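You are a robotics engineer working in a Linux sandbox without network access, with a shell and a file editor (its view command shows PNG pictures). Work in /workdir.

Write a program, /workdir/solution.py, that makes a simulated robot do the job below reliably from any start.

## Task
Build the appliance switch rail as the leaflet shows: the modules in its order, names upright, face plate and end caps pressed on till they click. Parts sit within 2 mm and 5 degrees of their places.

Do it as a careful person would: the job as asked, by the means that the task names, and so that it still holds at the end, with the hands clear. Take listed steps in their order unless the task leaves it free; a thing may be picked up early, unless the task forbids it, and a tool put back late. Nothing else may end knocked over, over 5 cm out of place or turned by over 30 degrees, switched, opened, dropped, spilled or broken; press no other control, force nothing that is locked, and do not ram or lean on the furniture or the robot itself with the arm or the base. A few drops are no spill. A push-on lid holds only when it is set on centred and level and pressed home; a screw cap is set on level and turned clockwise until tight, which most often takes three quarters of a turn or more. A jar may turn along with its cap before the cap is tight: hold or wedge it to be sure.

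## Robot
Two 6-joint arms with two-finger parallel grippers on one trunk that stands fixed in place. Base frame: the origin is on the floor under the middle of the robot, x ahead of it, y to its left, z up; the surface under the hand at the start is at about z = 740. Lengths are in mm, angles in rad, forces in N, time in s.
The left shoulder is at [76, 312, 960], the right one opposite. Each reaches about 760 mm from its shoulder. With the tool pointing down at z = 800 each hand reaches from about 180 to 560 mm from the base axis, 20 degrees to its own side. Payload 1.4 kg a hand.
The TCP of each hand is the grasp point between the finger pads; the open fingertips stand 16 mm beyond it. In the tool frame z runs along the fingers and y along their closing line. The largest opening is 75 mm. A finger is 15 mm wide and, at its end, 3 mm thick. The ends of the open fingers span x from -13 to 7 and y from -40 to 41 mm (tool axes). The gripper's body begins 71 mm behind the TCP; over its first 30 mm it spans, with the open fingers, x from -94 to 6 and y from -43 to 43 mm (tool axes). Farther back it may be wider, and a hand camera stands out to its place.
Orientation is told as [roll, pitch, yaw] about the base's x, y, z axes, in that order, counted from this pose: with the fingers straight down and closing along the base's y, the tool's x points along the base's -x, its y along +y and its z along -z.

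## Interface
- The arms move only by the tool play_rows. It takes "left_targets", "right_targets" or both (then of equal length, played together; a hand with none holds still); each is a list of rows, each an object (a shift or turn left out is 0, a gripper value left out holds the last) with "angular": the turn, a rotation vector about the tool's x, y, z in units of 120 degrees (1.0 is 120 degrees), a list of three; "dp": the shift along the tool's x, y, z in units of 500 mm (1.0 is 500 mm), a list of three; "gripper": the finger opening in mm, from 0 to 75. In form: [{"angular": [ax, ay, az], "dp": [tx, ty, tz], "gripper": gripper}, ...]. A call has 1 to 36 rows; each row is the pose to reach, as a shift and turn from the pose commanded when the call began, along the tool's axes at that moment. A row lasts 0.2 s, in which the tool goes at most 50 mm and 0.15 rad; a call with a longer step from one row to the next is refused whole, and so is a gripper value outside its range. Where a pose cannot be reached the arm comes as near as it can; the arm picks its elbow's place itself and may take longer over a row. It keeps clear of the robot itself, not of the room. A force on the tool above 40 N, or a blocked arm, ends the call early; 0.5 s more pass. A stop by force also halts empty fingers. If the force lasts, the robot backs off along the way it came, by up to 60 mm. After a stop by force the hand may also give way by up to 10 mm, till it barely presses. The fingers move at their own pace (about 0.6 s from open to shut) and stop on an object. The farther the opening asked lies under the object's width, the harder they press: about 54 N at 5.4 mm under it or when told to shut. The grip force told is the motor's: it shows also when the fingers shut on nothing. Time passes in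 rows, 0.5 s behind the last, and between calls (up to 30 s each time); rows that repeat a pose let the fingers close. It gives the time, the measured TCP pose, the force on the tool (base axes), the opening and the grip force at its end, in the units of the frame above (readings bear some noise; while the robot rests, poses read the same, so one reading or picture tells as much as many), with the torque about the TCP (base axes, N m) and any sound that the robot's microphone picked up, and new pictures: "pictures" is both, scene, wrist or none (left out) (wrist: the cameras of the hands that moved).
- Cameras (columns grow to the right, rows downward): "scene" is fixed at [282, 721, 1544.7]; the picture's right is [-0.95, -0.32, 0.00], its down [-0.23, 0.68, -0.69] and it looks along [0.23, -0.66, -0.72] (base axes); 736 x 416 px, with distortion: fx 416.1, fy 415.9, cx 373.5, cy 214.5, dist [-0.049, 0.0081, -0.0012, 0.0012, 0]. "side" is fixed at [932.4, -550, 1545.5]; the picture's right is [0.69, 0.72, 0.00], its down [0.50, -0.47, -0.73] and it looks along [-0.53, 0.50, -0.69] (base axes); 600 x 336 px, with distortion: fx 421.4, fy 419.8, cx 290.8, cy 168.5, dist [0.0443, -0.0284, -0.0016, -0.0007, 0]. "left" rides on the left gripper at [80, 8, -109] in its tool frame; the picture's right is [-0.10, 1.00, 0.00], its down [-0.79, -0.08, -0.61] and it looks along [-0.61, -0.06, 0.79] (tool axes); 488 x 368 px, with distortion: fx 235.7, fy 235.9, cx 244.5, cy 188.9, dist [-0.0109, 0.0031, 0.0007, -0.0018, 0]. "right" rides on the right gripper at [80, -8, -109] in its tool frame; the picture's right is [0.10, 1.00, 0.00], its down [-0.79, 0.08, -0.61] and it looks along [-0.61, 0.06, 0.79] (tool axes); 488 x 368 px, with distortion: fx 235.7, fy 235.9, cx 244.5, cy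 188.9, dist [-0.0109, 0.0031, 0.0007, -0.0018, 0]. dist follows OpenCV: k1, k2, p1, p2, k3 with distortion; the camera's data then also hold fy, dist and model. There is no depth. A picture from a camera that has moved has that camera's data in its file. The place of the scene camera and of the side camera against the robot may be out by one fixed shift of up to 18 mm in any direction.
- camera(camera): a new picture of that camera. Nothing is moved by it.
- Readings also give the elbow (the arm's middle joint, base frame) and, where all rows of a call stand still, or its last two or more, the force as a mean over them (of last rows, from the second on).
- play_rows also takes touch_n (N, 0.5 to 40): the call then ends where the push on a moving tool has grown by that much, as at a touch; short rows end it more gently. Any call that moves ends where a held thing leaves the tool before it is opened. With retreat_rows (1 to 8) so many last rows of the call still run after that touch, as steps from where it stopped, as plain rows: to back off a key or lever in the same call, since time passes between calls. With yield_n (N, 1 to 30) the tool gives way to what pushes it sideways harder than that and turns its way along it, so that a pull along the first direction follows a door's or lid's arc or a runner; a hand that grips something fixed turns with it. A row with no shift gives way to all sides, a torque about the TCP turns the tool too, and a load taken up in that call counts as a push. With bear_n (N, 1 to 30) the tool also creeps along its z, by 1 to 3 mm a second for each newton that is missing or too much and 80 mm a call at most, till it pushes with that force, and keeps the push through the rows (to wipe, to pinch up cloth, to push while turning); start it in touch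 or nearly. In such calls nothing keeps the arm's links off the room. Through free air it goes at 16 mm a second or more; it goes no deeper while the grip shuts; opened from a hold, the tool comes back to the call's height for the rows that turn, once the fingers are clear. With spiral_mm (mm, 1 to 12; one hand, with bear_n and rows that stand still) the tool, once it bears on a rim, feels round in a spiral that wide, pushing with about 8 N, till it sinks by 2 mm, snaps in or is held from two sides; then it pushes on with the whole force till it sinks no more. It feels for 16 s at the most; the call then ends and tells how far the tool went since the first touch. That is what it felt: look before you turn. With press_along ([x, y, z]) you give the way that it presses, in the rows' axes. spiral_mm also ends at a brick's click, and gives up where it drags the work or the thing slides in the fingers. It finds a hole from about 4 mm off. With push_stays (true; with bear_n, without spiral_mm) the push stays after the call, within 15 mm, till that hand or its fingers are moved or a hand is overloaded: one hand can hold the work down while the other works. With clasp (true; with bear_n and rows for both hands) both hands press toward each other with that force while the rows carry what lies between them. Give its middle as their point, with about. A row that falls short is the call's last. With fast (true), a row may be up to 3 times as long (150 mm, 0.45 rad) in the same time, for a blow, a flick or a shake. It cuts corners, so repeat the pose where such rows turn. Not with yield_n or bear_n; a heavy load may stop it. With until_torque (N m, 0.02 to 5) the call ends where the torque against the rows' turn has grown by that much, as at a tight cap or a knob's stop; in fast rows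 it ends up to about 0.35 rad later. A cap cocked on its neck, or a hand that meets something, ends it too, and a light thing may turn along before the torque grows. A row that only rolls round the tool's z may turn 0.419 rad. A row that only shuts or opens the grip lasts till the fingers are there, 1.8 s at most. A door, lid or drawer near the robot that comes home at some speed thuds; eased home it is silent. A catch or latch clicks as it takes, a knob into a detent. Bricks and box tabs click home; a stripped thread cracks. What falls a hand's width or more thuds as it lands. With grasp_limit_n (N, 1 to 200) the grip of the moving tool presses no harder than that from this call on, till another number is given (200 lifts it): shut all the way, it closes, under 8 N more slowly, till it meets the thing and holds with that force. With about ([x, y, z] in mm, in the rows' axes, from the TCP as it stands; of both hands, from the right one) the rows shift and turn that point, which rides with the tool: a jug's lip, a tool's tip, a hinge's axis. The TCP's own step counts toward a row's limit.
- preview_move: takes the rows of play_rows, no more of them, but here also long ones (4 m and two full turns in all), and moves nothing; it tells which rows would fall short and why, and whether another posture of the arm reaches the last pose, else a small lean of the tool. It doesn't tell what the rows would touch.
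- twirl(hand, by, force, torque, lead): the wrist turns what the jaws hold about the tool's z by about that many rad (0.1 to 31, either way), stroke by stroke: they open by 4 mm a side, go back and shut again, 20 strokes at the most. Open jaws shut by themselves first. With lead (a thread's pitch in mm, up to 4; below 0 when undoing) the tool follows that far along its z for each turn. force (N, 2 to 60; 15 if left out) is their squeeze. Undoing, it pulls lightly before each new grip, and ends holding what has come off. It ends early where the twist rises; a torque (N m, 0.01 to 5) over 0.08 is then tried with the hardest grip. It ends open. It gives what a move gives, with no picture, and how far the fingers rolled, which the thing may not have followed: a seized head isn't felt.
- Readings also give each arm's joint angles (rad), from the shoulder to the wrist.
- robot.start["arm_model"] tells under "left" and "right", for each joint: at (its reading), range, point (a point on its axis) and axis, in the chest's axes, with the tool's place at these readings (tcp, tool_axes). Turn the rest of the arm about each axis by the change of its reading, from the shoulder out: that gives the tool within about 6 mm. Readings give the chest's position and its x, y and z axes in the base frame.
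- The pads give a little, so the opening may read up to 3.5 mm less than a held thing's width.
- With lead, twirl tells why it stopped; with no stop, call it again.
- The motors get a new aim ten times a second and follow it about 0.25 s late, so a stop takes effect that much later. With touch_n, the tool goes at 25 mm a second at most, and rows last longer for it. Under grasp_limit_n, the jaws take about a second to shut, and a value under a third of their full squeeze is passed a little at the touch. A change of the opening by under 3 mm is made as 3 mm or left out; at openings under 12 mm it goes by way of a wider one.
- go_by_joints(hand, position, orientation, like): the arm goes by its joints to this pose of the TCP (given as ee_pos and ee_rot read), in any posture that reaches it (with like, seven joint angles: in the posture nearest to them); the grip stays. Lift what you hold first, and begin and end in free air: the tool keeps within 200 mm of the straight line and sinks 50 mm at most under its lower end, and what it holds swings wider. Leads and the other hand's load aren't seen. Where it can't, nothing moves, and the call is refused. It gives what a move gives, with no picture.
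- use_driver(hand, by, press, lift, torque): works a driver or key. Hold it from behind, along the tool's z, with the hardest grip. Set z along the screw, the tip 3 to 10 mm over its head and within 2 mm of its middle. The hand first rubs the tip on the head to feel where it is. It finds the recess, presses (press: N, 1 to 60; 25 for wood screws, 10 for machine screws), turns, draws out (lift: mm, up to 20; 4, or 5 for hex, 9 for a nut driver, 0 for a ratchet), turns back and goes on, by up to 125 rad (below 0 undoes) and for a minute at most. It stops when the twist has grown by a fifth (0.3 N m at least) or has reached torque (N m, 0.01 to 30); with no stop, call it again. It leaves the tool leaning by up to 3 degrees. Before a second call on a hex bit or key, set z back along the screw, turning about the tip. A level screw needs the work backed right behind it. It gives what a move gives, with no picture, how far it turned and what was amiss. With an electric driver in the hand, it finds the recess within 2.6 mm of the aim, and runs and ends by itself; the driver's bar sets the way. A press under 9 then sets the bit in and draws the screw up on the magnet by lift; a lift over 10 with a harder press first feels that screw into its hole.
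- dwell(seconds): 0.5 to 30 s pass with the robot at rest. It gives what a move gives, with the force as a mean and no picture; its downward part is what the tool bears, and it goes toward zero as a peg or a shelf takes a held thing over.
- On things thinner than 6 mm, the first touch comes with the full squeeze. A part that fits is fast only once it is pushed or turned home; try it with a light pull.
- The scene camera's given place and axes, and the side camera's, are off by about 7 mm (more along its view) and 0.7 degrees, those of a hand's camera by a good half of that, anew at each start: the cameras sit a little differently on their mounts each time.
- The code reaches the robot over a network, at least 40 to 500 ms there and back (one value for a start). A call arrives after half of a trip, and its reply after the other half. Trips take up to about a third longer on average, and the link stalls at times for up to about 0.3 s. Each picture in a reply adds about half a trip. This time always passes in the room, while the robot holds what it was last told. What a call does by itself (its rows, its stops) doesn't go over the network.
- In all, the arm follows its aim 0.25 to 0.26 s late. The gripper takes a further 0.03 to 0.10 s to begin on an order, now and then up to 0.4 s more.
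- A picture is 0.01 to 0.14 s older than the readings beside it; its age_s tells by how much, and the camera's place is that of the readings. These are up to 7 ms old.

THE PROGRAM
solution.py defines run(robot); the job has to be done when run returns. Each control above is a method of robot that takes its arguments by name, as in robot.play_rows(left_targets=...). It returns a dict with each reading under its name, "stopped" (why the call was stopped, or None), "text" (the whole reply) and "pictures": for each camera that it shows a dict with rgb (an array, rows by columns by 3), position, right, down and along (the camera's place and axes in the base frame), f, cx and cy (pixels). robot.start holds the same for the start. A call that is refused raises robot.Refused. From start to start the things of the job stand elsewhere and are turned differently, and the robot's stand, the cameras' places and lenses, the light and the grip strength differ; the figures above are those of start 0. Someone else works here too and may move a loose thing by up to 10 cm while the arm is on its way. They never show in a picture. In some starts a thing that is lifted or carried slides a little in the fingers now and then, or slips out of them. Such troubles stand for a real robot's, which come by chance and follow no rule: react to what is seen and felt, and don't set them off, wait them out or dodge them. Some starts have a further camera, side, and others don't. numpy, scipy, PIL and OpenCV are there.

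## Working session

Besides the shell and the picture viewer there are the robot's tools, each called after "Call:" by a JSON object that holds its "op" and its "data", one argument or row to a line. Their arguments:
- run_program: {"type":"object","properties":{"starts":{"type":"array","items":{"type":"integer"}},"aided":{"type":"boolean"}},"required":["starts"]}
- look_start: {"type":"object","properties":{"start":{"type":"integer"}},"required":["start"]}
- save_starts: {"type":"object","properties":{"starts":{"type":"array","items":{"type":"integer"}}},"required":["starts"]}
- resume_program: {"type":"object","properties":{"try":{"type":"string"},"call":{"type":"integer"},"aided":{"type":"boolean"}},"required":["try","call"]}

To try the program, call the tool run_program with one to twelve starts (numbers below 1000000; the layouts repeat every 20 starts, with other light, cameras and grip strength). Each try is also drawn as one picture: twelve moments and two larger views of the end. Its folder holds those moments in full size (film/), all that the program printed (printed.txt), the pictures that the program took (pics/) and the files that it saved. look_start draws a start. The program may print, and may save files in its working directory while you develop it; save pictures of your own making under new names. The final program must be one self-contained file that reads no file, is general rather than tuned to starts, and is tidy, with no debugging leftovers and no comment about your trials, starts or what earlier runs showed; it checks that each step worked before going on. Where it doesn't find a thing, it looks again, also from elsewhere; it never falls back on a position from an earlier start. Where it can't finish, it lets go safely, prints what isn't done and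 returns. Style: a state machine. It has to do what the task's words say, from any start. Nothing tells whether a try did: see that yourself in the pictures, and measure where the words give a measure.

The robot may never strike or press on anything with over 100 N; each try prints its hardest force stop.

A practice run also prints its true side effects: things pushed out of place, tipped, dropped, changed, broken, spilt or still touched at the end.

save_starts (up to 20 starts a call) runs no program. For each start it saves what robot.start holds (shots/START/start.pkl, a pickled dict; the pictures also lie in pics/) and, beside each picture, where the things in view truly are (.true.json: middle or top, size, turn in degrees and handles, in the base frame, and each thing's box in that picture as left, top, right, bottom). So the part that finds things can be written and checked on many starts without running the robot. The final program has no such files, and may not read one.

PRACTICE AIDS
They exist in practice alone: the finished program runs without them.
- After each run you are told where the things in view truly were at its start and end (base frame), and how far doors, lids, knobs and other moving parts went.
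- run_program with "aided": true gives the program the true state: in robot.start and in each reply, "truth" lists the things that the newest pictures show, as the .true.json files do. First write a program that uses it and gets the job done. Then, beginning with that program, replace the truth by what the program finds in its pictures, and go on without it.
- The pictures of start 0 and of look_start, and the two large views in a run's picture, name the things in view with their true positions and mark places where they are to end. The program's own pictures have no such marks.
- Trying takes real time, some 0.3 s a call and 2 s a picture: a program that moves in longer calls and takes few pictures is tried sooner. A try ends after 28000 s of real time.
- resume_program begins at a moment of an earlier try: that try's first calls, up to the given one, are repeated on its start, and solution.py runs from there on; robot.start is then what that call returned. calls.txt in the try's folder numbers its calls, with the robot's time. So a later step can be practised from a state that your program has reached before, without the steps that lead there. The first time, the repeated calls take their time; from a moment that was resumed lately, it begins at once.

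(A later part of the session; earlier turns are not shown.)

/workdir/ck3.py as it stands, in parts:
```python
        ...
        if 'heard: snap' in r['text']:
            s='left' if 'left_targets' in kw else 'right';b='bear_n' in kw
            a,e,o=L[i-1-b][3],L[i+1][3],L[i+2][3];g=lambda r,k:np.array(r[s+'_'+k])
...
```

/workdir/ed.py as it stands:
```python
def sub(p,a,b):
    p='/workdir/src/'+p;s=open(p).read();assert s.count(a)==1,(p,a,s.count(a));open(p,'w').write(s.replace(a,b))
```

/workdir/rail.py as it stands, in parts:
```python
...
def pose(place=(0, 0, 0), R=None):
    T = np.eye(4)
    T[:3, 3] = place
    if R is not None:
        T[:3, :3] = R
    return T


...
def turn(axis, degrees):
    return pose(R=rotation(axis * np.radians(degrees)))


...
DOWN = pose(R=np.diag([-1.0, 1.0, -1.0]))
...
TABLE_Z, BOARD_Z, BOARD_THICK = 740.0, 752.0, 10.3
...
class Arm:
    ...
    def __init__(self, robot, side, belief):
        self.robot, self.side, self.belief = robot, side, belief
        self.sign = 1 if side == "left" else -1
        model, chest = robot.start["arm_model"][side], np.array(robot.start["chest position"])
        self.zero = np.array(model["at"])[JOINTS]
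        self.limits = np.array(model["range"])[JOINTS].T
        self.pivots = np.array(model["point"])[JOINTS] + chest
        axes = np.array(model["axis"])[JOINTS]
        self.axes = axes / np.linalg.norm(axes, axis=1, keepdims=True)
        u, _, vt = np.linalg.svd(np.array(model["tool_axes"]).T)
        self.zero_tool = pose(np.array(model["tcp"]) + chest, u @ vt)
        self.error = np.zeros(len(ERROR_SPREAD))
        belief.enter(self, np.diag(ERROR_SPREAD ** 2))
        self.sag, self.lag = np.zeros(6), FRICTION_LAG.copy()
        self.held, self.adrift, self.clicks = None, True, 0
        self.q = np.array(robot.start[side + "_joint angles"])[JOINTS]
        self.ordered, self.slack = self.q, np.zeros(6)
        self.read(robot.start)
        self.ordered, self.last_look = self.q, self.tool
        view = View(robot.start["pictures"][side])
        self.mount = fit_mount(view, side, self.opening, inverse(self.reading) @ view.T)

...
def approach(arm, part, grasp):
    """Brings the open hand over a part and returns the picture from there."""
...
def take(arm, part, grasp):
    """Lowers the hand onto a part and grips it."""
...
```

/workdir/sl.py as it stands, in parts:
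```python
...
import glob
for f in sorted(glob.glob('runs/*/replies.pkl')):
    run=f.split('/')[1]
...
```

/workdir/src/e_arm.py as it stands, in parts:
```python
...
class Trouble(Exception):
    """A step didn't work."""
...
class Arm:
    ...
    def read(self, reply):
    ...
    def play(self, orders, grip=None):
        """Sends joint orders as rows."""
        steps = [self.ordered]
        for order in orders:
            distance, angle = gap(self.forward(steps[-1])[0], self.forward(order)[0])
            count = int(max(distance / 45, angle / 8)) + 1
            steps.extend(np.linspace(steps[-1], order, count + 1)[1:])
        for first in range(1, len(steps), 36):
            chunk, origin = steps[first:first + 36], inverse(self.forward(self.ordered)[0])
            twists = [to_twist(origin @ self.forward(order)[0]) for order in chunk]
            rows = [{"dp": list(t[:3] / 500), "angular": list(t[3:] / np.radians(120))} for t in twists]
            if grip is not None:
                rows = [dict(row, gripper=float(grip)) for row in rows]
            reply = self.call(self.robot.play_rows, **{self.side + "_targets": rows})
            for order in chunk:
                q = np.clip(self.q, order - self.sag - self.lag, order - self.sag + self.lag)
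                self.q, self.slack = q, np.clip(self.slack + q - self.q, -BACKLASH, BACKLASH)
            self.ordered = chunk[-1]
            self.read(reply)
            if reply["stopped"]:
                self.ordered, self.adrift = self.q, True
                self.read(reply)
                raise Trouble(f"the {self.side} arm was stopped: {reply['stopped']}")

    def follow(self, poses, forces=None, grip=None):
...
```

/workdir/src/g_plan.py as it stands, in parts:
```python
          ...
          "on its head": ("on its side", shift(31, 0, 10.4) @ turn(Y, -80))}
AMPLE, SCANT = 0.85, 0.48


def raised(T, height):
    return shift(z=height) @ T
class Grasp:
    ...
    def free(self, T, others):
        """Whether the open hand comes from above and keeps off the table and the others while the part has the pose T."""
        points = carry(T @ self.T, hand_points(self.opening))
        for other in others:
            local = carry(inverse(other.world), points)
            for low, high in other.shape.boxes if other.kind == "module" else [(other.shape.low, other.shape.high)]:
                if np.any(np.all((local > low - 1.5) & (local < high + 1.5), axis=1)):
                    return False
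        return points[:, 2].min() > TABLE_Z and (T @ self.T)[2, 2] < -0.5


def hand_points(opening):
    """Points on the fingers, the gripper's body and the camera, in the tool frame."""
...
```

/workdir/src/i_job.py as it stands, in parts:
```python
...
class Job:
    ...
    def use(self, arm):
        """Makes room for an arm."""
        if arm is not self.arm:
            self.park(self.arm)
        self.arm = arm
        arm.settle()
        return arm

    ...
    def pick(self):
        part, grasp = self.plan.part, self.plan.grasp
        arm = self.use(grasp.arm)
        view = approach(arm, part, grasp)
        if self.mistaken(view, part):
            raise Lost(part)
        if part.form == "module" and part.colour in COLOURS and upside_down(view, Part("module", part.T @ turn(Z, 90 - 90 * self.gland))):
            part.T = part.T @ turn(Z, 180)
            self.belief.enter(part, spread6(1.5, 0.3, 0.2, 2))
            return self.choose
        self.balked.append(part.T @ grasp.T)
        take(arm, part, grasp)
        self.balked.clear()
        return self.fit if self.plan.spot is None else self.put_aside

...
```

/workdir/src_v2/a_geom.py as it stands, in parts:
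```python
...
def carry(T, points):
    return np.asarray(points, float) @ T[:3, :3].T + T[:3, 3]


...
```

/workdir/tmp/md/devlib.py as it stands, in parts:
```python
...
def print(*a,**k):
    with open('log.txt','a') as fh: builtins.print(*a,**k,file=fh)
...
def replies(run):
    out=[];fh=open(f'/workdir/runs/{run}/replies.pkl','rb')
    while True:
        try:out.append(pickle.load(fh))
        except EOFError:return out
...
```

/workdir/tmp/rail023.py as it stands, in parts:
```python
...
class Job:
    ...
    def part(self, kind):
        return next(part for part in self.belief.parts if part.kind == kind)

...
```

```bash
cd /workdir && cat devlib.py | head -60; python - <<'E'
from devlib import *
R=replies('runs/054_start5018') if True else None
print(len(R))
for i in range(150,min(len(R),195)):
    r=R[i]
    if isinstance(r,tuple): print(i,[type(x) for x in r]); break
E
```

```text
import pickle,os,time,numpy as np,cv2
from rail import *
import rail,builtins
def print(*a,**k):
    with open('log.txt','a') as fh: builtins.print(*a,**k,file=fh)
if os.getcwd()=='/workdir': print=builtins.print
np.set_printoptions(precision=1,suppress=True,linewidth=200)
def overlay(view,parts,sc=2):
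    im=cv2.resize(cv2.cvtColor((255*(view.rgb/255.)**.7).astype(np.uint8),cv2.COLOR_RGB2BGR),None,fx=sc,fy=sc,interpolation=cv2.INTER_CUBIC)
    for b in parts:
        i=view.visible(b,parts)
        if not len(i):continue
        for u in view.project(carry(b.world,b.shape.points[i])):cv2.circle(im,tuple(np.round(((u+.5)*sc-.5)*16).astype(int)),10,(255,0,255) if b.holder else (0,255,0),-1,cv2.LINE_AA,4)
    return cv2.rotate(im,cv2.ROTATE_180)
def truth_world(B):
    P={}
    def add(n,k,x,y,z,cov):
        P[n]=Part(k,shift(x,y,z));B.enter(P[n],cov)
    add('board','board',568,45,752,spread6(1,.1,.01,.1))
    add('trough','trough',484,45,752,spread6(1,.2,.05,.2));add('grid','grid',571,45,760,spread6(1,.3,.1,.3));add('plate','plate',656,45,760,spread6(1,.3,.1,.3))
    for n,x,y in[('red',493,-225),('fuse1',493,250),('blue',568,415),('fuse2',493,380),('yellow',493,315),('fuse3',568,-325),('green',493,-160),('fuse4',493,-290)]:add(n,'module',x,y,752,spread6(1,.2,.2,1))
    add('capL','cap',493,445,754,spread6(1,.5,.5,1));add('capR','cap',493,-355,754,spread6(1,.5,.5,1))
    return P
def tw(T):
    t=to_twist(T);return np.r_[t[:3],np.degrees(t[3:])]
class Spy:
    """wraps the robot: counts calls, prints sounds"""
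    def __init__(s,robot,n=0): s._r=robot;s.start=robot.start;s.Refused=robot.Refused;s.n=n;s.last=robot.start;s.truth={};pickle.dump(dict(robot.start),open('start.pkl','wb'))
    def __getattr__(s,k):
        if k.startswith('_'): raise AttributeError(k)
        f=getattr(s._r,k)
        def g(**kw):
            r=f(**kw);s.n+=1;s.last=r
            with open('replies.pkl','ab') as fh: pickle.dump((s.n,k,kw,{a:b for a,b in r.items() if a!='pictures'}),fh)
            for t in r.get('truth') or []:
                s.truth[t['name']]=t
            for line in r['text'].split('\n'):
                if 'heard' in line: print('   [call',s.n,']',line[:200],[r[x+'_ft_force'] for x in('left','right') if x+'_targets' in kw],'bear' if 'bear_n' in kw else '')
            if r['stopped']:print('   [call',s.n,'] STOPPED',r['stopped'])
            return r
        return g
def save(name,state,arms):
    rb=arms[0].robot;keep=[a.reply for a in arms]
    for a in arms:a.robot=None;a.reply=None
    pickle.dump((rb.n,state),open(f'ck_{name}.pkl','wb'));print('CHECKPOINT',name,'after call',rb.n)
    for a,k in zip(arms,keep):a.robot=rb;a.reply=k
_look=Arm.look
def look(self,*a,**k):
    before=self.tool.copy();t=time.process_time();view=_look(self,*a,**k);n=self.robot.n
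    parts=[p for p in self.belief.parts if p.holder in(None,self)]
    print(f'look {n} {self.side} corr',tw(inverse(before)@self.tool),' '.join(f'{p.name.split()[0] if p.kind=="module" else p.kind}:{p.seen}/{p.match:.2f}' for p in parts if p.seen>15),f'cpu {time.process_time()-t:.1f}')
    cv2.imwrite(f'o{n:03d}.jpg',overlay(view,parts),[cv2.IMWRITE_JPEG_QUALITY,88])
    return view
Arm.look=look
def replies(run):
    out=[];fh=open(f'/workdir/runs/{run}/replies.pkl','rb')
    while True:
        try:out.append(pickle.load(fh))
        except EOFError:return out
def load(robot,path):Traceback (most recent call last):
  File "<stdin>", line 2, in <module>
  File "/workdir/devlib.py", line 56, in replies
    out=[];fh=open(f'/workdir/runs/{run}/replies.pkl','rb')
              ~~~~^^^^^^^^^^^^^^^^^^^^^^^^^^^^^^^^^^^^^^^^^
FileNotFoundError: [Errno 2] No such file or directory: '/workdir/runs/runs/054_start5018/replies.pkl'
```

```bash
cd /workdir && python - <<'E'
from devlib import *
R=replies('054_start5018')
print(len(R))
np.set_printoptions(precision=2,suppress=True,linewidth=220)
for n,k,kw,r in R[150:200]:
    side='left' if ('left_targets' in kw or kw.get('hand')=='left' or kw.get('camera')=='left') else 'right'
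    if k=='camera': continue
    rows=kw.get(side+'_targets')
    t=[l for l in r['text'].split('\n') if 'short' in l or 'fell' in l or 'could' in l or 'posture' in l]
    print(n,k,side,len(rows) if rows else '',np.round(r[side+'_ee_pos']),np.array(r[side+'_ee_rot']),np.array(r[side+'_joint angles']),r['stopped'],t[:1])
E
cat runs/054_start5018/printed.txt | tail -30
```

```text
197
151 play_rows right 9 [238.  -4. 978.] [-0.43  0.08  1.41] [ 1.25  0.43  0.    1.38  1.34  2.   -0.17] None []
152 play_rows right 14 [230.  22. 870.] [-0.19  0.43  1.76] [ 1.29  0.85  0.    1.22  1.38  1.93 -0.45] None []
154 play_rows right 10 [228.  30. 862.] [-0.2   0.41  1.76] [ 1.3   0.87  0.    1.2   1.36  1.93 -0.44] None ["right hand out of reach, approached as far as the arm can: row 7 (row 7: the arm would meet the robot's body; short by 3.0 mm and 0.017 rad)"]
156 play_rows right 11 [226.  26. 863.] [-0.19  0.43  1.76] [ 1.31  0.86  0.    1.22  1.37  1.93 -0.44] None ["right hand out of reach, approached as far as the arm can: row 9 (row 9: the arm would meet the robot's body; short by 4.0 mm and 0.017 rad)"]
158 play_rows right 11 [225.  29. 864.] [-0.2   0.43  1.76] [ 1.31  0.87  0.    1.2   1.38  1.93 -0.43] None ["right hand out of reach, approached as far as the arm can: row 10 (row 10: the arm would meet the robot's body; short by 3.0 mm and 0.017 rad)"]
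160 play_rows right 11 [224.  29. 863.] [-0.2   0.42  1.75] [ 1.31  0.87  0.    1.21  1.37  1.93 -0.43] None ["right hand out of reach, approached as far as the arm can: row 9 (row 9: the arm would meet the robot's body; short by 4.0 mm and 0.017 rad)"]
162 play_rows right 3 [224.  30. 863.] [-0.2   0.42  1.75] [ 1.31  0.87  0.    1.21  1.37  1.93 -0.43] None []
163 play_rows right 9 [217.  10. 986.] [-0.44  0.04  1.44] [ 1.32  0.42  0.    1.36  1.35  2.01 -0.12] None []
164 play_rows right 19 [ 394.  -62. 1020.] [ 0.34 -0.55 -0.33] [0.63 0.1  0.   1.66 0.79 1.78 0.79] None []
166 play_rows right 15 [ 225. -386.  911.] [ 0.4  -0.18 -0.16] [-0.73 -0.1   0.    2.23  1.09  1.14 -0.62] None []
167 play_rows left 16 [234.  -9. 809.] [-0.01 -0.   -1.07] [ 1.06  0.64  0.    1.68  0.82  1.56 -0.02] None []
169 play_rows left 6 [237.  -9. 772.] [ 0.   -0.01 -1.06] [ 1.05  0.71  0.    1.73  0.69  1.57 -0.01] None []
171 play_rows left 4 [237. -10. 770.] [ 0.01 -0.02 -1.07] [ 1.06  0.71  0.    1.74  0.68  1.58 -0.01] None []
173 play_rows left 3 [237. -10. 769.] [ 0.01 -0.02 -1.07] [ 1.06  0.71  0.    1.74  0.67  1.58 -0.01] None []
174 play_rows left 15 [400.  -0. 782.] [ 0.03 -0.02 -0.76] [ 0.73  1.06  0.    1.02  1.05  1.6  -0.02] None []
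176 play_rows left 7 [394.  -2. 770.] [ 0.02  0.02 -0.78] [ 0.74  1.1   0.    0.99  1.07  1.59 -0.04] None []
177 play_rows left 2 [394.  -2. 770.] [ 0.02  0.02 -0.78] [ 0.74  1.1   0.    0.99  1.07  1.59 -0.04] None []
178 play_rows left 3 [394.  -2. 770.] [ 0.02  0.02 -0.78] [ 0.75  1.1   0.    0.99  1.07  1.59 -0.04] None []
179 play_rows left 6 [392.  -0. 800.] [ 0.02  0.03 -0.79] [ 0.75  1.07  0.    0.93  1.17  1.59 -0.04] None []
181 play_rows left 16 [329. 318. 960.] [0.03 0.09 0.03] [-0.04  0.25  0.    1.65  1.34  1.6  -0.01] None []
182 play_rows right 36 [ 173. -383.  886.] [ 0.58 -0.24 -0.28] [-1.06 -0.09  0.    2.4   1.12  1.01 -0.93] None ["right hand out of reach, approached as far as the arm can: row 3 (row 3: the arm would meet the robot's body; short by 30.0 mm and 0.122 rad)"]
183 play_rows right 1 [ 173. -382.  886.] [ 0.58 -0.24 -0.28] [-1.06 -0.09  0.    2.4   1.12  1.01 -0.93] None []
185 play_rows right 36 [ 168. -376.  883.] [ 0.6  -0.24 -0.31] [-1.08 -0.09  0.    2.43  1.12  1.   -0.94] None ["right hand out of reach, approached as far as the arm can: row 1 (row 1: the arm would meet the robot's body; short by 32.0 mm and 0.105 rad)"]
186 play_rows right 23 [ 412. -382.  877.] [-0.01  0.08  1.23] [-0.07  0.45  0.    1.71  1.    1.65 -1.31] None []
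188 play_rows right 3 [ 412. -382.  877.] [-0.01  0.08  1.23] [-0.07  0.45  0.    1.71  1.    1.65 -1.31] None []
189 play_rows right 24 [ 357. -423.  952.] [ 0.44  0.12 -1.14] [-0.68  0.22  0.    1.78  1.04  1.12  0.5 ] None []
191 play_rows right 3 [ 357. -424.  952.] [ 0.44  0.12 -1.14] [-0.68  0.22  0.    1.78  1.04  1.13  0.51] None []
192 play_rows right 3 [ 357. -424.  952.] [ 0.44  0.12 -1.14] [-0.68  0.22  0.    1.78  1.04  1.13  0.51] None []
193 play_rows right 3 [ 357. -424.  952.] [ 0.44  0.12 -1.14] [-0.68  0.22  0.    1.78  1.04  1.13  0.51] None []
194 play_rows right 3 [ 357. -424.  952.] [ 0.44  0.12 -1.14] [-0.68  0.22  0.    1.78  1.04  1.13  0.51] None []
195 play_rows right 3 [ 357. -424.  952.] [ 0.44  0.12 -1.14] [-0.68  0.22  0.    1.78  1.04  1.13  0.51] None []
196 play_rows right 3 [ 357. -424.  952.] [ 0.44  0.12 -1.14] [-0.68  0.22  0.    1.78  1.04  1.13  0.51] None []
197 play_rows right 3 [ 357. -424.  952.] [ 0.44  0.12 -1.14] [-0.68  0.22  0.    1.78  1.04  1.13  0.51] None []
Setback: dropped on purpose
Setback: the right hand doesn't get into place with the red module
Setback: the right hand doesn't get into place with the red module
Setback: the red module isn't where it was
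Setback: row 1 steps farther than a row can; nothing moved
Setback: row 1 steps farther than a row can; nothing moved
Setback: row 1 steps farther than a row can; nothing moved
Setback: row 1 steps farther than a row can; nothing moved
Setback: row 1 steps farther than a row can; nothing moved
Setback: row 1 steps farther than a row can; nothing moved
Setback: row 1 steps farther than a row can; nothing moved
The right hand isn't clear: row 1 steps farther than a row can; nothing moved
Not done: red module, blue module, yellow module, green module, fuse, fuse, fuse, fuse, face plate, end cap, end cap
```

```bash
cd /workdir && python - <<'E'
from devlib import *
import glob,re
tot=0
for p in sorted(glob.glob('runs/*/replies.pkl')):
    run=p.split('/')[1]
    if int(run[:3])<20: continue
    try:R=replies(run)
    except Exception as e: print(run,e); continue
    tot+=1
    for n,k,kw,r in R:
        for l in r['text'].split('\n'):
            if 'out of reach' in l or 'short by' in l: print(run,n,k,l[:230])
print(tot)
E
head -5 runs/054_start5018/calls.txt; ls runs/054_start5018 | head -20; grep -l "out of reach" runs/*/calls.txt | head
```

```text
054_start5018 140 play_rows right hand out of reach, approached as far as the arm can: row 17 (row 17: the arm would meet the robot's body; short by 11.0 mm and 0.105 rad)
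054_start5018 142 play_rows right hand out of reach, approached as far as the arm can: row 9 (row 9: the arm would meet the robot's body; short by 6.0 mm and 0.035 rad)
054_start5018 144 play_rows right hand out of reach, approached as far as the arm can: row 9 (row 9: the arm would meet the robot's body; short by 3.0 mm and 0.017 rad)
054_start5018 148 play_rows right hand out of reach, approached as far as the arm can: row 10 (row 10: the arm would meet the robot's body; short by 3.0 mm and 0.017 rad)
054_start5018 154 play_rows right hand out of reach, approached as far as the arm can: row 7 (row 7: the arm would meet the robot's body; short by 3.0 mm and 0.017 rad)
054_start5018 156 play_rows right hand out of reach, approached as far as the arm can: row 9 (row 9: the arm would meet the robot's body; short by 4.0 mm and 0.017 rad)
054_start5018 158 play_rows right hand out of reach, approached as far as the arm can: row 10 (row 10: the arm would meet the robot's body; short by 3.0 mm and 0.017 rad)
054_start5018 160 play_rows right hand out of reach, approached as far as the arm can: row 9 (row 9: the arm would meet the robot's body; short by 4.0 mm and 0.017 rad)
054_start5018 182 play_rows right hand out of reach, approached as far as the arm can: row 3 (row 3: the arm would meet the robot's body; short by 30.0 mm and 0.122 rad)
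054_start5018 185 play_rows right hand out of reach, approached as far as the arm can: row 1 (row 1: the arm would meet the robot's body; short by 32.0 mm and 0.105 rad)
136
1 3.1 s play_rows
2 4.1 s go_by_joints
3 7.3 s play_rows
4 7.7 s camera
5 10.4 s play_rows
calls.txt
ck016.pkl
ck027.pkl
ck050.pkl
ck064.pkl
ck075.pkl
ck139.pkl
ck151.pkl
ck165.pkl
ck180.pkl
ck188.pkl
ck191.pkl
ck193.pkl
ck194.pkl
ck196.pkl
events.pkl
film
film.png
log.txt
o004.jpg
```

```bash
cd /workdir && python - <<'E'
from ed import sub
sub('src/e_arm.py','''            if reply["stopped"]:
                self.ordered, self.adrift = self.q, True
                self.read(reply)
                raise Trouble(f"the {self.side} arm was stopped: {reply['stopped']}")
''','''            if reply["stopped"] or "out of reach" in reply["text"]:
                self.ordered, self.adrift = self.q, True
                self.read(reply)
                raise Trouble(f"the {self.side} arm was stopped: {reply['stopped'] or 'out of reach'}")
''')
sub('src/g_plan.py','''AMPLE, SCANT = 0.85, 0.48
''','''AMPLE, SCANT = 0.85, 0.48
# The wrist's place in the tool frame, and its least distance from the trunk's axis.
WRIST, TRUNK_ROOM = (0, 0, -200), 215
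''')
sub('src/g_plan.py','''        """Whether the open hand comes from above and keeps off the table and the others while the part has the pose T."""
        points = carry(T @ self.T, hand_points(self.opening))
''','''        """Whether the open hand comes from above and keeps off the table, the trunk and the others at the part's pose T."""
        tool = T @ self.T
        points = carry(tool, hand_points(self.opening))
''')
sub('src/g_plan.py','''        return points[:, 2].min() > TABLE_Z and (T @ self.T)[2, 2] < -0.5
''','''        return points[:, 2].min() > TABLE_Z and tool[2, 2] < -0.5 and np.linalg.norm(carry(tool, WRIST)[:2]) > TRUNK_ROOM
''')
sub('src/i_job.py','''        arm = self.use(grasp.arm)
        view = approach(arm, part, grasp)
''','''        arm = self.use(grasp.arm)
        self.balked.append(part.T @ grasp.T)
        view = approach(arm, part, grasp)
''')
sub('src/i_job.py','''        self.balked.append(part.T @ grasp.T)
        take(arm, part, grasp)
''','''        take(arm, part, grasp)
''')
E
./build.sh; cat src/a_geom.py | sed -n 1,101p; cat mdrop2_solution.py
```

```text
"""Builds the appliance switch rail with two soft arms and their hand cameras.

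The arm readings are some degrees off, so every picture is fitted to edge models of the kit.
One Kalman filter holds the poses of the parts and the reading errors of both arms.
Parts go in corner first, which lets the soft joints take up the last millimetres.
Lengths are in mm, forces in N; angles are in rad unless a name or a table says degrees.
"""
from functools import partial
from itertools import cycle, permutations, product

import cv2
import numpy as np
from scipy.optimize import minimize

# --------------------------------------------------------------------------- poses

X, Y, Z = np.eye(3)


def rotation(rotvec):
    return cv2.Rodrigues(np.asarray(rotvec, float))[0]


def rotvec_of(R):
    v = np.array([R[2, 1] - R[1, 2], R[0, 2] - R[2, 0], R[1, 0] - R[0, 1]]) / 2
    sine, cosine = np.linalg.norm(v), (np.trace(R) - 1) / 2
    if cosine < -0.9:
        return cv2.Rodrigues(R)[0].ravel()
    return v * np.arctan2(sine, cosine) / sine if sine > 1e-12 else v


def pose(place=(0, 0, 0), R=None):
    T = np.eye(4)
    T[:3, 3] = place
    if R is not None:
        T[:3, :3] = R
    return T


def shift(x=0.0, y=0.0, z=0.0):
    return pose((x, y, z))


def turn(axis, degrees):
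    return pose(R=rotation(axis * np.radians(degrees)))


def inverse(T):
    return pose(-T[:3, :3].T @ T[:3, 3], T[:3, :3].T)


def carry(T, points):
    return np.asarray(points, float) @ T[:3, :3].T + T[:3, 3]


def about(point, motion):
    """The motion carried out about a point."""
    return pose(point) @ motion @ pose(-np.asarray(point, float))


def from_twist(twist):
    return pose(twist[:3], rotation(twist[3:]))


def to_twist(T):
    return np.r_[T[:3, 3], rotvec_of(T[:3, :3])]


def blend(A, B, share):
    return A @ from_twist(to_twist(inverse(A) @ B) * share)


def heading(T):
    return np.degrees(np.arctan2(T[1, 0], T[0, 0]))


def lean_of(T):
    """By how many degrees a pose is tipped about its own y axis."""
    return np.degrees(np.arctan2(-T[2, 0], T[2, 2]))


def gap(A, B):
    """Distance in mm and angle in degrees between two poses."""
    twist = to_twist(inverse(A) @ B)
    return np.linalg.norm(twist[:3]), np.degrees(np.linalg.norm(twist[3:]))


def adjoint(T):
    """Maps a small twist in the frame T to the same motion in T's parent frame."""
    R = T[:3, :3]
    return np.block([[R, np.cross(T[:3, 3], R.T).T], [np.zeros((3, 3)), R]])


DOWN = pose(R=np.diag([-1.0, 1.0, -1.0]))


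def pointing(yaw, tilt):
    """Fingers down, leaning by tilt degrees toward the direction yaw; the camera is behind."""
    return turn(Z, yaw) @ turn(Y, -tilt) @ DOWN


import sys;sys.path.insert(0,'/workdir')
from droplib import *
import droplib
Job.look_from=droplib._lf
_ff=rail.find_fallen
def ff(views,colour,plane,half,parts):
    p=_ff(views,colour,plane,half,parts);key='fuse' if colour=='pale' else colour
    c=p and carry(p.T,p.shape.centre)
    tr=[(t['centre'],t['tilt']) for t in D['rb']().last.get('truth') or [] if key in t['name'] and (t['tilt']>4 or colour!='pale')]
    print('   FALLEN',p and (p.form,c.round(),round(heading(p.T)),round(p.match,2)),'TRUTH',tr);return p
rail.find_fallen=ff
_init=Job.__init__
def init(s,robot):
    _init(s,robot);D['rb']=lambda:s.robot
Job.__init__=init
def run(robot):
    done=set()
    def want(part,rng):
        if part.kind=='cap' or part.kind=='plate' and len(done):raise Enough
        if part.kind=='module':
            job=D['job'];k=len(job.steps)
            if k in done:return
            done.add(k)
            if rng.random()<.45:return (6,18)
    _c=DevJob.choose
    def choose(s):
        D['job']=s;D['rb']=lambda:s.robot;return _c(s)
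    DevJob.choose=choose
    drop_run(robot,want)Traceback (most recent call last):
  File "<stdin>", line 2, in <module>
  File "/workdir/ed.py", line 2, in sub
    p='/workdir/src/'+p;s=open(p).read();assert s.count(a)==1,(p,a,s.count(a));open(p,'w').write(s.replace(a,b))
                          ~~~~^^^
FileNotFoundError: [Errno 2] No such file or directory: '/workdir/src/src/e_arm.py'
```

```bash
cd /workdir && python - <<'E'
from ed import sub
sub('e_arm.py','''            if reply["stopped"]:
                self.ordered, self.adrift = self.q, True
                self.read(reply)
                raise Trouble(f"the {self.side} arm was stopped: {reply['stopped']}")
''','''            if reply["stopped"] or "out of reach" in reply["text"]:
                self.ordered, self.adrift = self.q, True
                self.read(reply)
                raise Trouble(f"the {self.side} arm was stopped: {reply['stopped'] or 'out of reach'}")
''')
sub('g_plan.py','''AMPLE, SCANT = 0.85, 0.48
''','''AMPLE, SCANT = 0.85, 0.48
# The wrist's place in the tool frame, and its least distance from the trunk's axis.
WRIST, TRUNK_ROOM = (0, 0, -200), 215
''')
sub('g_plan.py','''        """Whether the open hand comes from above and keeps off the table and the others while the part has the pose T."""
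        points = carry(T @ self.T, hand_points(self.opening))
''','''        """Whether the open hand comes from above and keeps off the table, the trunk and the others at the part's pose T."""
        tool = T @ self.T
        points = carry(tool, hand_points(self.opening))
''')
sub('g_plan.py','''        return points[:, 2].min() > TABLE_Z and (T @ self.T)[2, 2] < -0.5
''','''        return points[:, 2].min() > TABLE_Z and tool[2, 2] < -0.5 and np.linalg.norm(carry(tool, WRIST)[:2]) > TRUNK_ROOM
''')
sub('i_job.py','''        arm = self.use(grasp.arm)
        view = approach(arm, part, grasp)
''','''        arm = self.use(grasp.arm)
        self.balked.append(part.T @ grasp.T)
        view = approach(arm, part, grasp)
''')
sub('i_job.py','''        self.balked.append(part.T @ grasp.T)
        take(arm, part, grasp)
''','''        take(arm, part, grasp)
''')
E
./build.sh; python - <<'E'
# how near do the wrist points of past poses come to the trunk's axis?
from devlib import *
import glob
lo=[]
for p in sorted(glob.glob('runs/*/replies.pkl')):
    run=p.split('/')[1]
    if int(run[:3])<30: continue
    m=(1e9,)
    for n,k,kw,r in replies(run):
        for s in('left','right'):
            if s+'_targets' in kw:
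                roll,pitch,yaw=np.degrees(r[s+'_ee_rot'])
                T=pose(r[s+'_ee_pos'])@turn(Z,yaw)@turn(Y,pitch)@turn(X,roll)@DOWN
                w=carry(T,WRIST);m=min(m,(round(np.linalg.norm(w[:2])),run,n,tuple(w.round()),tuple(np.round(r[s+'_ee_pos']))))
    lo.append(m)
for m in sorted(lo)[:14]:print(m)
E
grep -n "" src/b_kit.py | sed -n 1,170p
```

```text
(137, '054_start5018', 163, (np.float64(133.0), np.float64(29.0), np.float64(1166.0)), (np.float64(217.0), np.float64(10.0), np.float64(986.0)))
(207, '053_start5021', 445, (np.float64(206.0), np.float64(-22.0), np.float64(946.0)), (np.float64(363.0), np.float64(-34.0), np.float64(822.0)))
(230, '054_start5014', 91, (np.float64(220.0), np.float64(-69.0), np.float64(923.0)), (np.float64(376.0), np.float64(-64.0), np.float64(798.0)))
(257, '052_start5012', 204, (np.float64(256.0), np.float64(19.0), np.float64(1086.0)), (np.float64(318.0), np.float64(-8.0), np.float64(898.0)))
(264, '044_start2012', 271, (np.float64(260.0), np.float64(45.0), np.float64(1098.0)), (np.float64(313.0), np.float64(22.0), np.float64(906.0)))
(266, '050_start5004', 100, (np.float64(266.0), np.float64(9.0), np.float64(1083.0)), (np.float64(326.0), np.float64(-0.0), np.float64(892.0)))
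(272, '043_start2001', 111, (np.float64(262.0), np.float64(-73.0), np.float64(966.0)), (np.float64(391.0), np.float64(-86.0), np.float64(814.0)))
(273, '050_start5007', 76, (np.float64(273.0), np.float64(14.0), np.float64(1079.0)), (np.float64(325.0), np.float64(6.0), np.float64(886.0)))
(273, '054_start5015', 324, (np.float64(272.0), np.float64(26.0), np.float64(958.0)), (np.float64(351.0), np.float64(-52.0), np.float64(792.0)))
(275, '053_start5018', 335, (np.float64(275.0), np.float64(13.0), np.float64(1082.0)), (np.float64(324.0), np.float64(19.0), np.float64(888.0)))
(277, '050_start5000', 67, (np.float64(276.0), np.float64(20.0), np.float64(1077.0)), (np.float64(331.0), np.float64(16.0), np.float64(885.0)))
(277, '053_start5016', 69, (np.float64(277.0), np.float64(14.0), np.float64(1078.0)), (np.float64(326.0), np.float64(20.0), np.float64(884.0)))
(277, '054_start5016', 65, (np.float64(276.0), np.float64(14.0), np.float64(1080.0)), (np.float64(326.0), np.float64(20.0), np.float64(886.0)))
(278, '052_start5013', 174, (np.float64(258.0), np.float64(104.0), np.float64(963.0)), (np.float64(353.0), np.float64(28.0), np.float64(805.0)))
1:# --------------------------------------------------------------------------- the kit
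2:# Part frames: x across the rail, y along it toward the gland, z up from the part's underside.
3:
4:TABLE_Z, BOARD_Z, BOARD_THICK = 740.0, 752.0, 10.3
5:BOARD_HALF = (125.0, 430.0)
6:PITCH = 28.0
7:SLOT_Y = (3.5 - np.arange(8)) * PITCH
8:TROUGH_HIGH, GRID_HIGH, PLATE_HIGH, MODULE_HIGH, CAP_HIGH = 34.0, 15.8, 13.5, 43.7, 24.3
9:GRID_SINK, MODULE_SINK, PIN_LONG = 8.0, 28.3, 10.6
10:GRID_TOP, CAP_Y = TROUGH_HIGH - GRID_SINK + GRID_HIGH, 138.2
11:# How a fallen module may lie: its pose in a frame that has z up, and by how many degrees its flange lifts the head.
12:FALLEN = {"on its side": (shift(-12, 0, 10.7) @ turn(Y, 90) @ turn(Z, 90), 4.6),
13:          "on its edge": (shift(-12, 0, 17.6) @ turn(Y, 90), 7.2),
14:          "on its head": (shift(z=MODULE_HIGH) @ turn(Y, 180) @ turn(Z, 90), 0)}
15:
16:
17:class Shape:
18:    """Edge points with their directions and face normals, and boxes that block the view."""
19:
20:    def __init__(self, spacing=2.0):
21:        self.spacing = spacing
22:        self.points, self.along, self.normals, self.boxes = [], [], [], []
23:        self.rest = np.eye(4)
24:
25:    def edge(self, a, b, normal_a, normal_b):
26:        a, b = np.array(a, float), np.array(b, float)
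27:        length = np.linalg.norm(b - a)
28:        count = max(1, int((length - 2) / self.spacing))
29:        margin = min(1.5 / length, 1 / 3)
30:        for share in margin + (1 - 2 * margin) * (np.arange(count) + 0.5) / count:
31:            self.points.append(a + (b - a) * share)
32:            self.along.append((b - a) / length)
33:            self.normals.append([normal_a, normal_b])
34:
35:    def rim(self, hx, hy, z, y=0.0, up=1, out=1, ends=True):
36:        for s in (1, -1):
37:            self.edge((s * hx, y - hy, z), (s * hx, y + hy, z), up * Z, out * s * X)
38:            if ends:
39:                self.edge((-hx, y + s * hy, z), (hx, y + s * hy, z), up * Z, out * s * Y)
40:
41:    def posts(self, hx, hy, low, high):
42:        for s in (1, -1):
43:            for t in (1, -1):
44:                self.edge((s * hx, t * hy, low), (s * hx, t * hy, high), s * X, t * Y)
45:
46:    def ring(self, centre, radius):
47:        for angle in np.arange(12) * np.pi / 6:
48:            self.points.append(centre + radius * np.array([np.cos(angle), np.sin(angle), 0]))
49:            self.along.append([-np.sin(angle), np.cos(angle), 0])
50:            self.normals.append([Z, Z])
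51:
52:    def box(self, xs, ys, zs):
53:        self.boxes.append([[min(xs), min(ys), min(zs)], [max(xs), max(ys), max(zs)]])
54:
55:    def ladder(self, hx, hy, low, high, window_x, window_y):
56:        for s in (1, -1):
57:            self.box((s * window_x, s * hx), (-hy, hy), (low, high))
58:        for ys in zip(np.r_[hy, SLOT_Y - window_y], np.r_[SLOT_Y + window_y, -hy]):
59:            self.box((-window_x, window_x), ys, (low, high))
60:        self.rim(hx, hy, high)
61:        self.posts(hx, hy, 0, high)
62:        for y in SLOT_Y:
63:            self.rim(window_x, window_y, high, y, out=-1)
64:
65:    def finish(self):
66:        for name in ("points", "along", "normals", "boxes"):
67:            setattr(self, name, np.array(getattr(self, name), float))
68:        self.low, self.high = self.boxes[:, 0].min(0), self.boxes[:, 1].max(0)
69:        self.centre = (self.low + self.high) / 2
70:        self.radius = np.linalg.norm(self.high - self.centre)
71:        return self
72:
73:    def toppled(self, T, lean):
74:        """This shape in the pose T; at rest its +x end is raised by lean degrees."""
75:        shape = Shape()
76:        shape.points, shape.boxes = carry(T, self.points), np.sort(carry(T, self.boxes), axis=1)
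77:        shape.along, shape.normals = (np.array(vectors) @ T[:3, :3].T for vectors in (self.along, self.normals))
78:        shape.rest = about(shape.boxes[..., 0].min() * X, turn(Y, -lean))
79:        return shape
80:
81:
82:def make_shapes():
83:    board = Shape(6.0)
84:    board.rim(*BOARD_HALF, 0)
85:    board.rim(*BOARD_HALF, -BOARD_THICK, up=-1)
86:    board.box((-BOARD_HALF[0], BOARD_HALF[0]), (-BOARD_HALF[1], BOARD_HALF[1]), (-BOARD_THICK, -0.6))
87:
88:    trough = Shape()
89:    for s in (1, -1):
90:        trough.box((s * 24, s * 26.9), (-150.2, 150.2), (0, TROUGH_HIGH))
91:        trough.box((-26.9, 26.9), (s * 125.6, s * 150.2), (0, TROUGH_HIGH))
92:        for t in (1, -1):
93:            trough.ring(np.array([t * 14, s * CAP_Y, TROUGH_HIGH]), 4.1)
94:    trough.box((-26.9, 26.9), (-150.2, 150.2), (0, 2))
95:    trough.rim(26.9, 150.2, TROUGH_HIGH)
96:    trough.rim(24, 125.6, TROUGH_HIGH, out=-1)
97:    trough.posts(26.9, 150.2, 8, TROUGH_HIGH)
98:
99:    grid = Shape()
100:    grid.ladder(23.5, 125, 0, GRID_HIGH, 18.2, 11.45)
101:    grid.rim(23.5, 125, 0, up=-1)
102:
103:    plate = Shape()
104:    plate.ladder(27, 125, PLATE_HIGH - 2, PLATE_HIGH, 15.7, 11.15)
105:    plate.rim(27, 125, 0, up=-1, ends=False)
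106:    for s in (1, -1):
107:        plate.box((s * 25, s * 27), (-125, 125), (0, PLATE_HIGH))
108:
109:    module = Shape()
110:    flange = MODULE_SINK + 1.5
111:    module.box((-17.6, 17.6), (-10.7, 10.7), (0, MODULE_SINK))
112:    module.box((-21.2, 21.2), (-13, 13), (MODULE_SINK, flange))
113:    module.box((-14.75, 14.75), (-10.4, 10.4), (flange, MODULE_HIGH))
114:    module.rim(17.6, 10.7, 0, up=-1)
115:    module.posts(17.6, 10.7, 0, MODULE_SINK)
116:    module.rim(21.2, 13, flange)
117:    module.rim(14.75, 10.4, MODULE_HIGH)
118:    module.posts(14.75, 10.4, flange, MODULE_HIGH)
119:
120:    cap = Shape()
121:    cap.box((-26.3, 26.3), (-11.3, 11.3), (PIN_LONG, CAP_HIGH))
122:    cap.rim(26.3, 11.3, CAP_HIGH)
123:    cap.rim(26.3, 11.3, PIN_LONG, up=-1)
124:    cap.posts(26.3, 11.3, PIN_LONG, CAP_HIGH)
125:
126:    shapes = dict(board=board, trough=trough, grid=grid, plate=plate, module=module, cap=cap)
127:    shapes.update({form: module.toppled(T, lean) for form, (T, lean) in FALLEN.items()})
128:    return {kind: shape.finish() for kind, shape in shapes.items()}
129:
130:
131:SHAPES = make_shapes()
132:COLOURS = ("red", "yellow", "green", "blue")
133:KIT = ([("trough", "pale"), ("grid", "dark"), ("plate", "pale")] + [("module", colour) for colour in COLOURS]
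134:       + [("module", "pale")] * 4 + [("cap", "dark")] * 2)
135:LONG = ("trough", "grid", "plate")
136:
137:
138:def name_of(kind, colour):
139:    if kind == "module":
140:        return f"{colour} module" if colour in COLOURS else "fuse"
141:    return {"plate": "face plate", "cap": "end cap"}.get(kind, kind)
142:
143:
144:class Part:
145:    """A thing of the kit. Its pose T is in the room, in the tool frame of its holder, or on its base."""
146:
147:    def __init__(self, form, T, colour=None):
148:        self.form, self.T, self.colour = form, T, colour
149:        self.kind = "module" if form in FALLEN else form
150:        self.holder = self.base = None
151:        self.seen, self.match, self.askew = 0, 0.0, False
152:
153:    @property
154:    def name(self):
155:        return name_of(self.kind, self.colour)
156:
157:    @property
158:    def shape(self):
159:        return SHAPES[self.form]
160:
161:    @property
162:    def world(self):
163:        if self.holder:
164:            return self.holder.tool @ self.T
165:        return self.base.T @ self.T if self.base else self.T
166:
167:    def correct(self, step):
168:        self.T = self.T @ from_twist(step)
169:
170:
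```

```bash
cd /workdir && sed -i 's/WRIST, TRUNK_ROOM = (0, 0, -200), 215/WRIST, TRUNK_ROOM = (0, 0, -200), 205/' src/g_plan.py && ./build.sh && cp mdrop2_solution.py solution.py && cat dl2.sh droplib.py dev_solution.py
```

```text
for d in runs/$1*; do echo "== $d"; sed -n '/DROPPED/,$p' $d/log.txt | grep -E "DROPPED|FALLEN|plan |TROUBLE|STOPPED|ENOUGH|give_up|after|search_all" | grep -v "on purpose" | sed 's/cpu.*//; s/merit/m/; s/cost [0-9.]*//; s/  */ /g; s/np.float64//g; s/array//g' | awk '/DROPPED/{on=1} on{print} /after/{on=0}' | cut -c1-150; grep -E "Giving|Traceback|Error" $d/printed.txt; done
"""practice only: lets go of a part on purpose in mid-carry"""
from devlib import *
import devlib,rail
class Enough(Exception):pass
D=dict(want=None,rng=None,n=0,views=[])
_bring=rail.bring
def bring(arm,T):
    part=arm.held;spec=D['want'](part,D['rng'])
    if spec is None:return _bring(arm,T)
    lo,hi=spec;follow=arm.follow
    def cut(poses,forces=None,grip=None):
        del arm.follow
        top=min(hi,len(poses)-3)
        k=int(D['rng'].integers(min(lo,top),top+1));w=min(75,arm.opening+D['rng'].choice([4,6,10]))
        poses=list(poses[:k+3]);play=arm.robot.play_rows
        def rows(**kw):
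            key=arm.side+'_targets';r=kw[key];i=len(r)-min(3,len(r)-1)
            kw[key]=[dict(x,gripper=float(w if j>=i else 0)) for j,x in enumerate(r)]
            return play(**kw)
        arm.robot.play_rows=rows
        try:arm.follow(poses)
        except Trouble:pass
        finally:del arm.robot.play_rows
        arm.grip(0);D['n']+=1;D['views']=[]
        print(f'   DROPPED {part.name} row {k} w {w:.0f}')
        raise Trouble('dropped on purpose')
    arm.follow=cut
    return _bring(arm,T)
rail.bring=bring
_lf=Job.look_from
def look_from(s,*a):
    v=_lf(s,*a)
    if D['n'] and s.missing and len(D['views'])<6:
        D['views'].append(v)
        names={'plate':'plate','grid':'grid','cap':'cap'}
        k,c=s.missing[0];key=names.get(k) or ('fuse' if c=='pale' else c)
        tr=[t for t in s.robot.last.get('truth') or [] if key in t['name']]
        if tr:D['truth']=tr
        if len(D['views'])==1:print('   TRUTH',[(t['centre'],t['yaw']+90,t['tilt']) for t in tr])
        parts=[(p.kind,p.colour,p.world.copy()) for p in s.belief.parts]
        vs=[dict(rgb=x.rgb,focal=x.focal,centre=x.centre,dist=x.dist,T=x.T,mask=x.mask,wood=x.wood_tint) for x in D['views']]
        pickle.dump(dict(views=vs,parts=parts,missing=list(s.missing),last=s.last_seen,truth=D.get('truth')),open(f'drop{D["n"]:02d}.pkl','wb'))
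    return v
Job.look_from=look_from
_fa=rail.find_askew
def fa(views,kind,colour,plane,parts):
    p=_fa(views,kind,colour,plane,parts)
    print('   ASKEW',p and (tw(p.T@pose(p.shape.centre)),round(p.match,2)));return p
rail.find_askew=fa
def drop_run(robot,want,ck=None):
    D.update(want=want,rng=np.random.default_rng(int(abs(robot.start['left_ee_pos'][0])*1000+abs(robot.start['right_ee_pos'][1])*77)))
    try:dev_run(robot,ck)
    except Enough:print('ENOUGH')
import sys;sys.path.insert(0,'/workdir')
from devlib import *
def run(robot): dev_run(robot)
```

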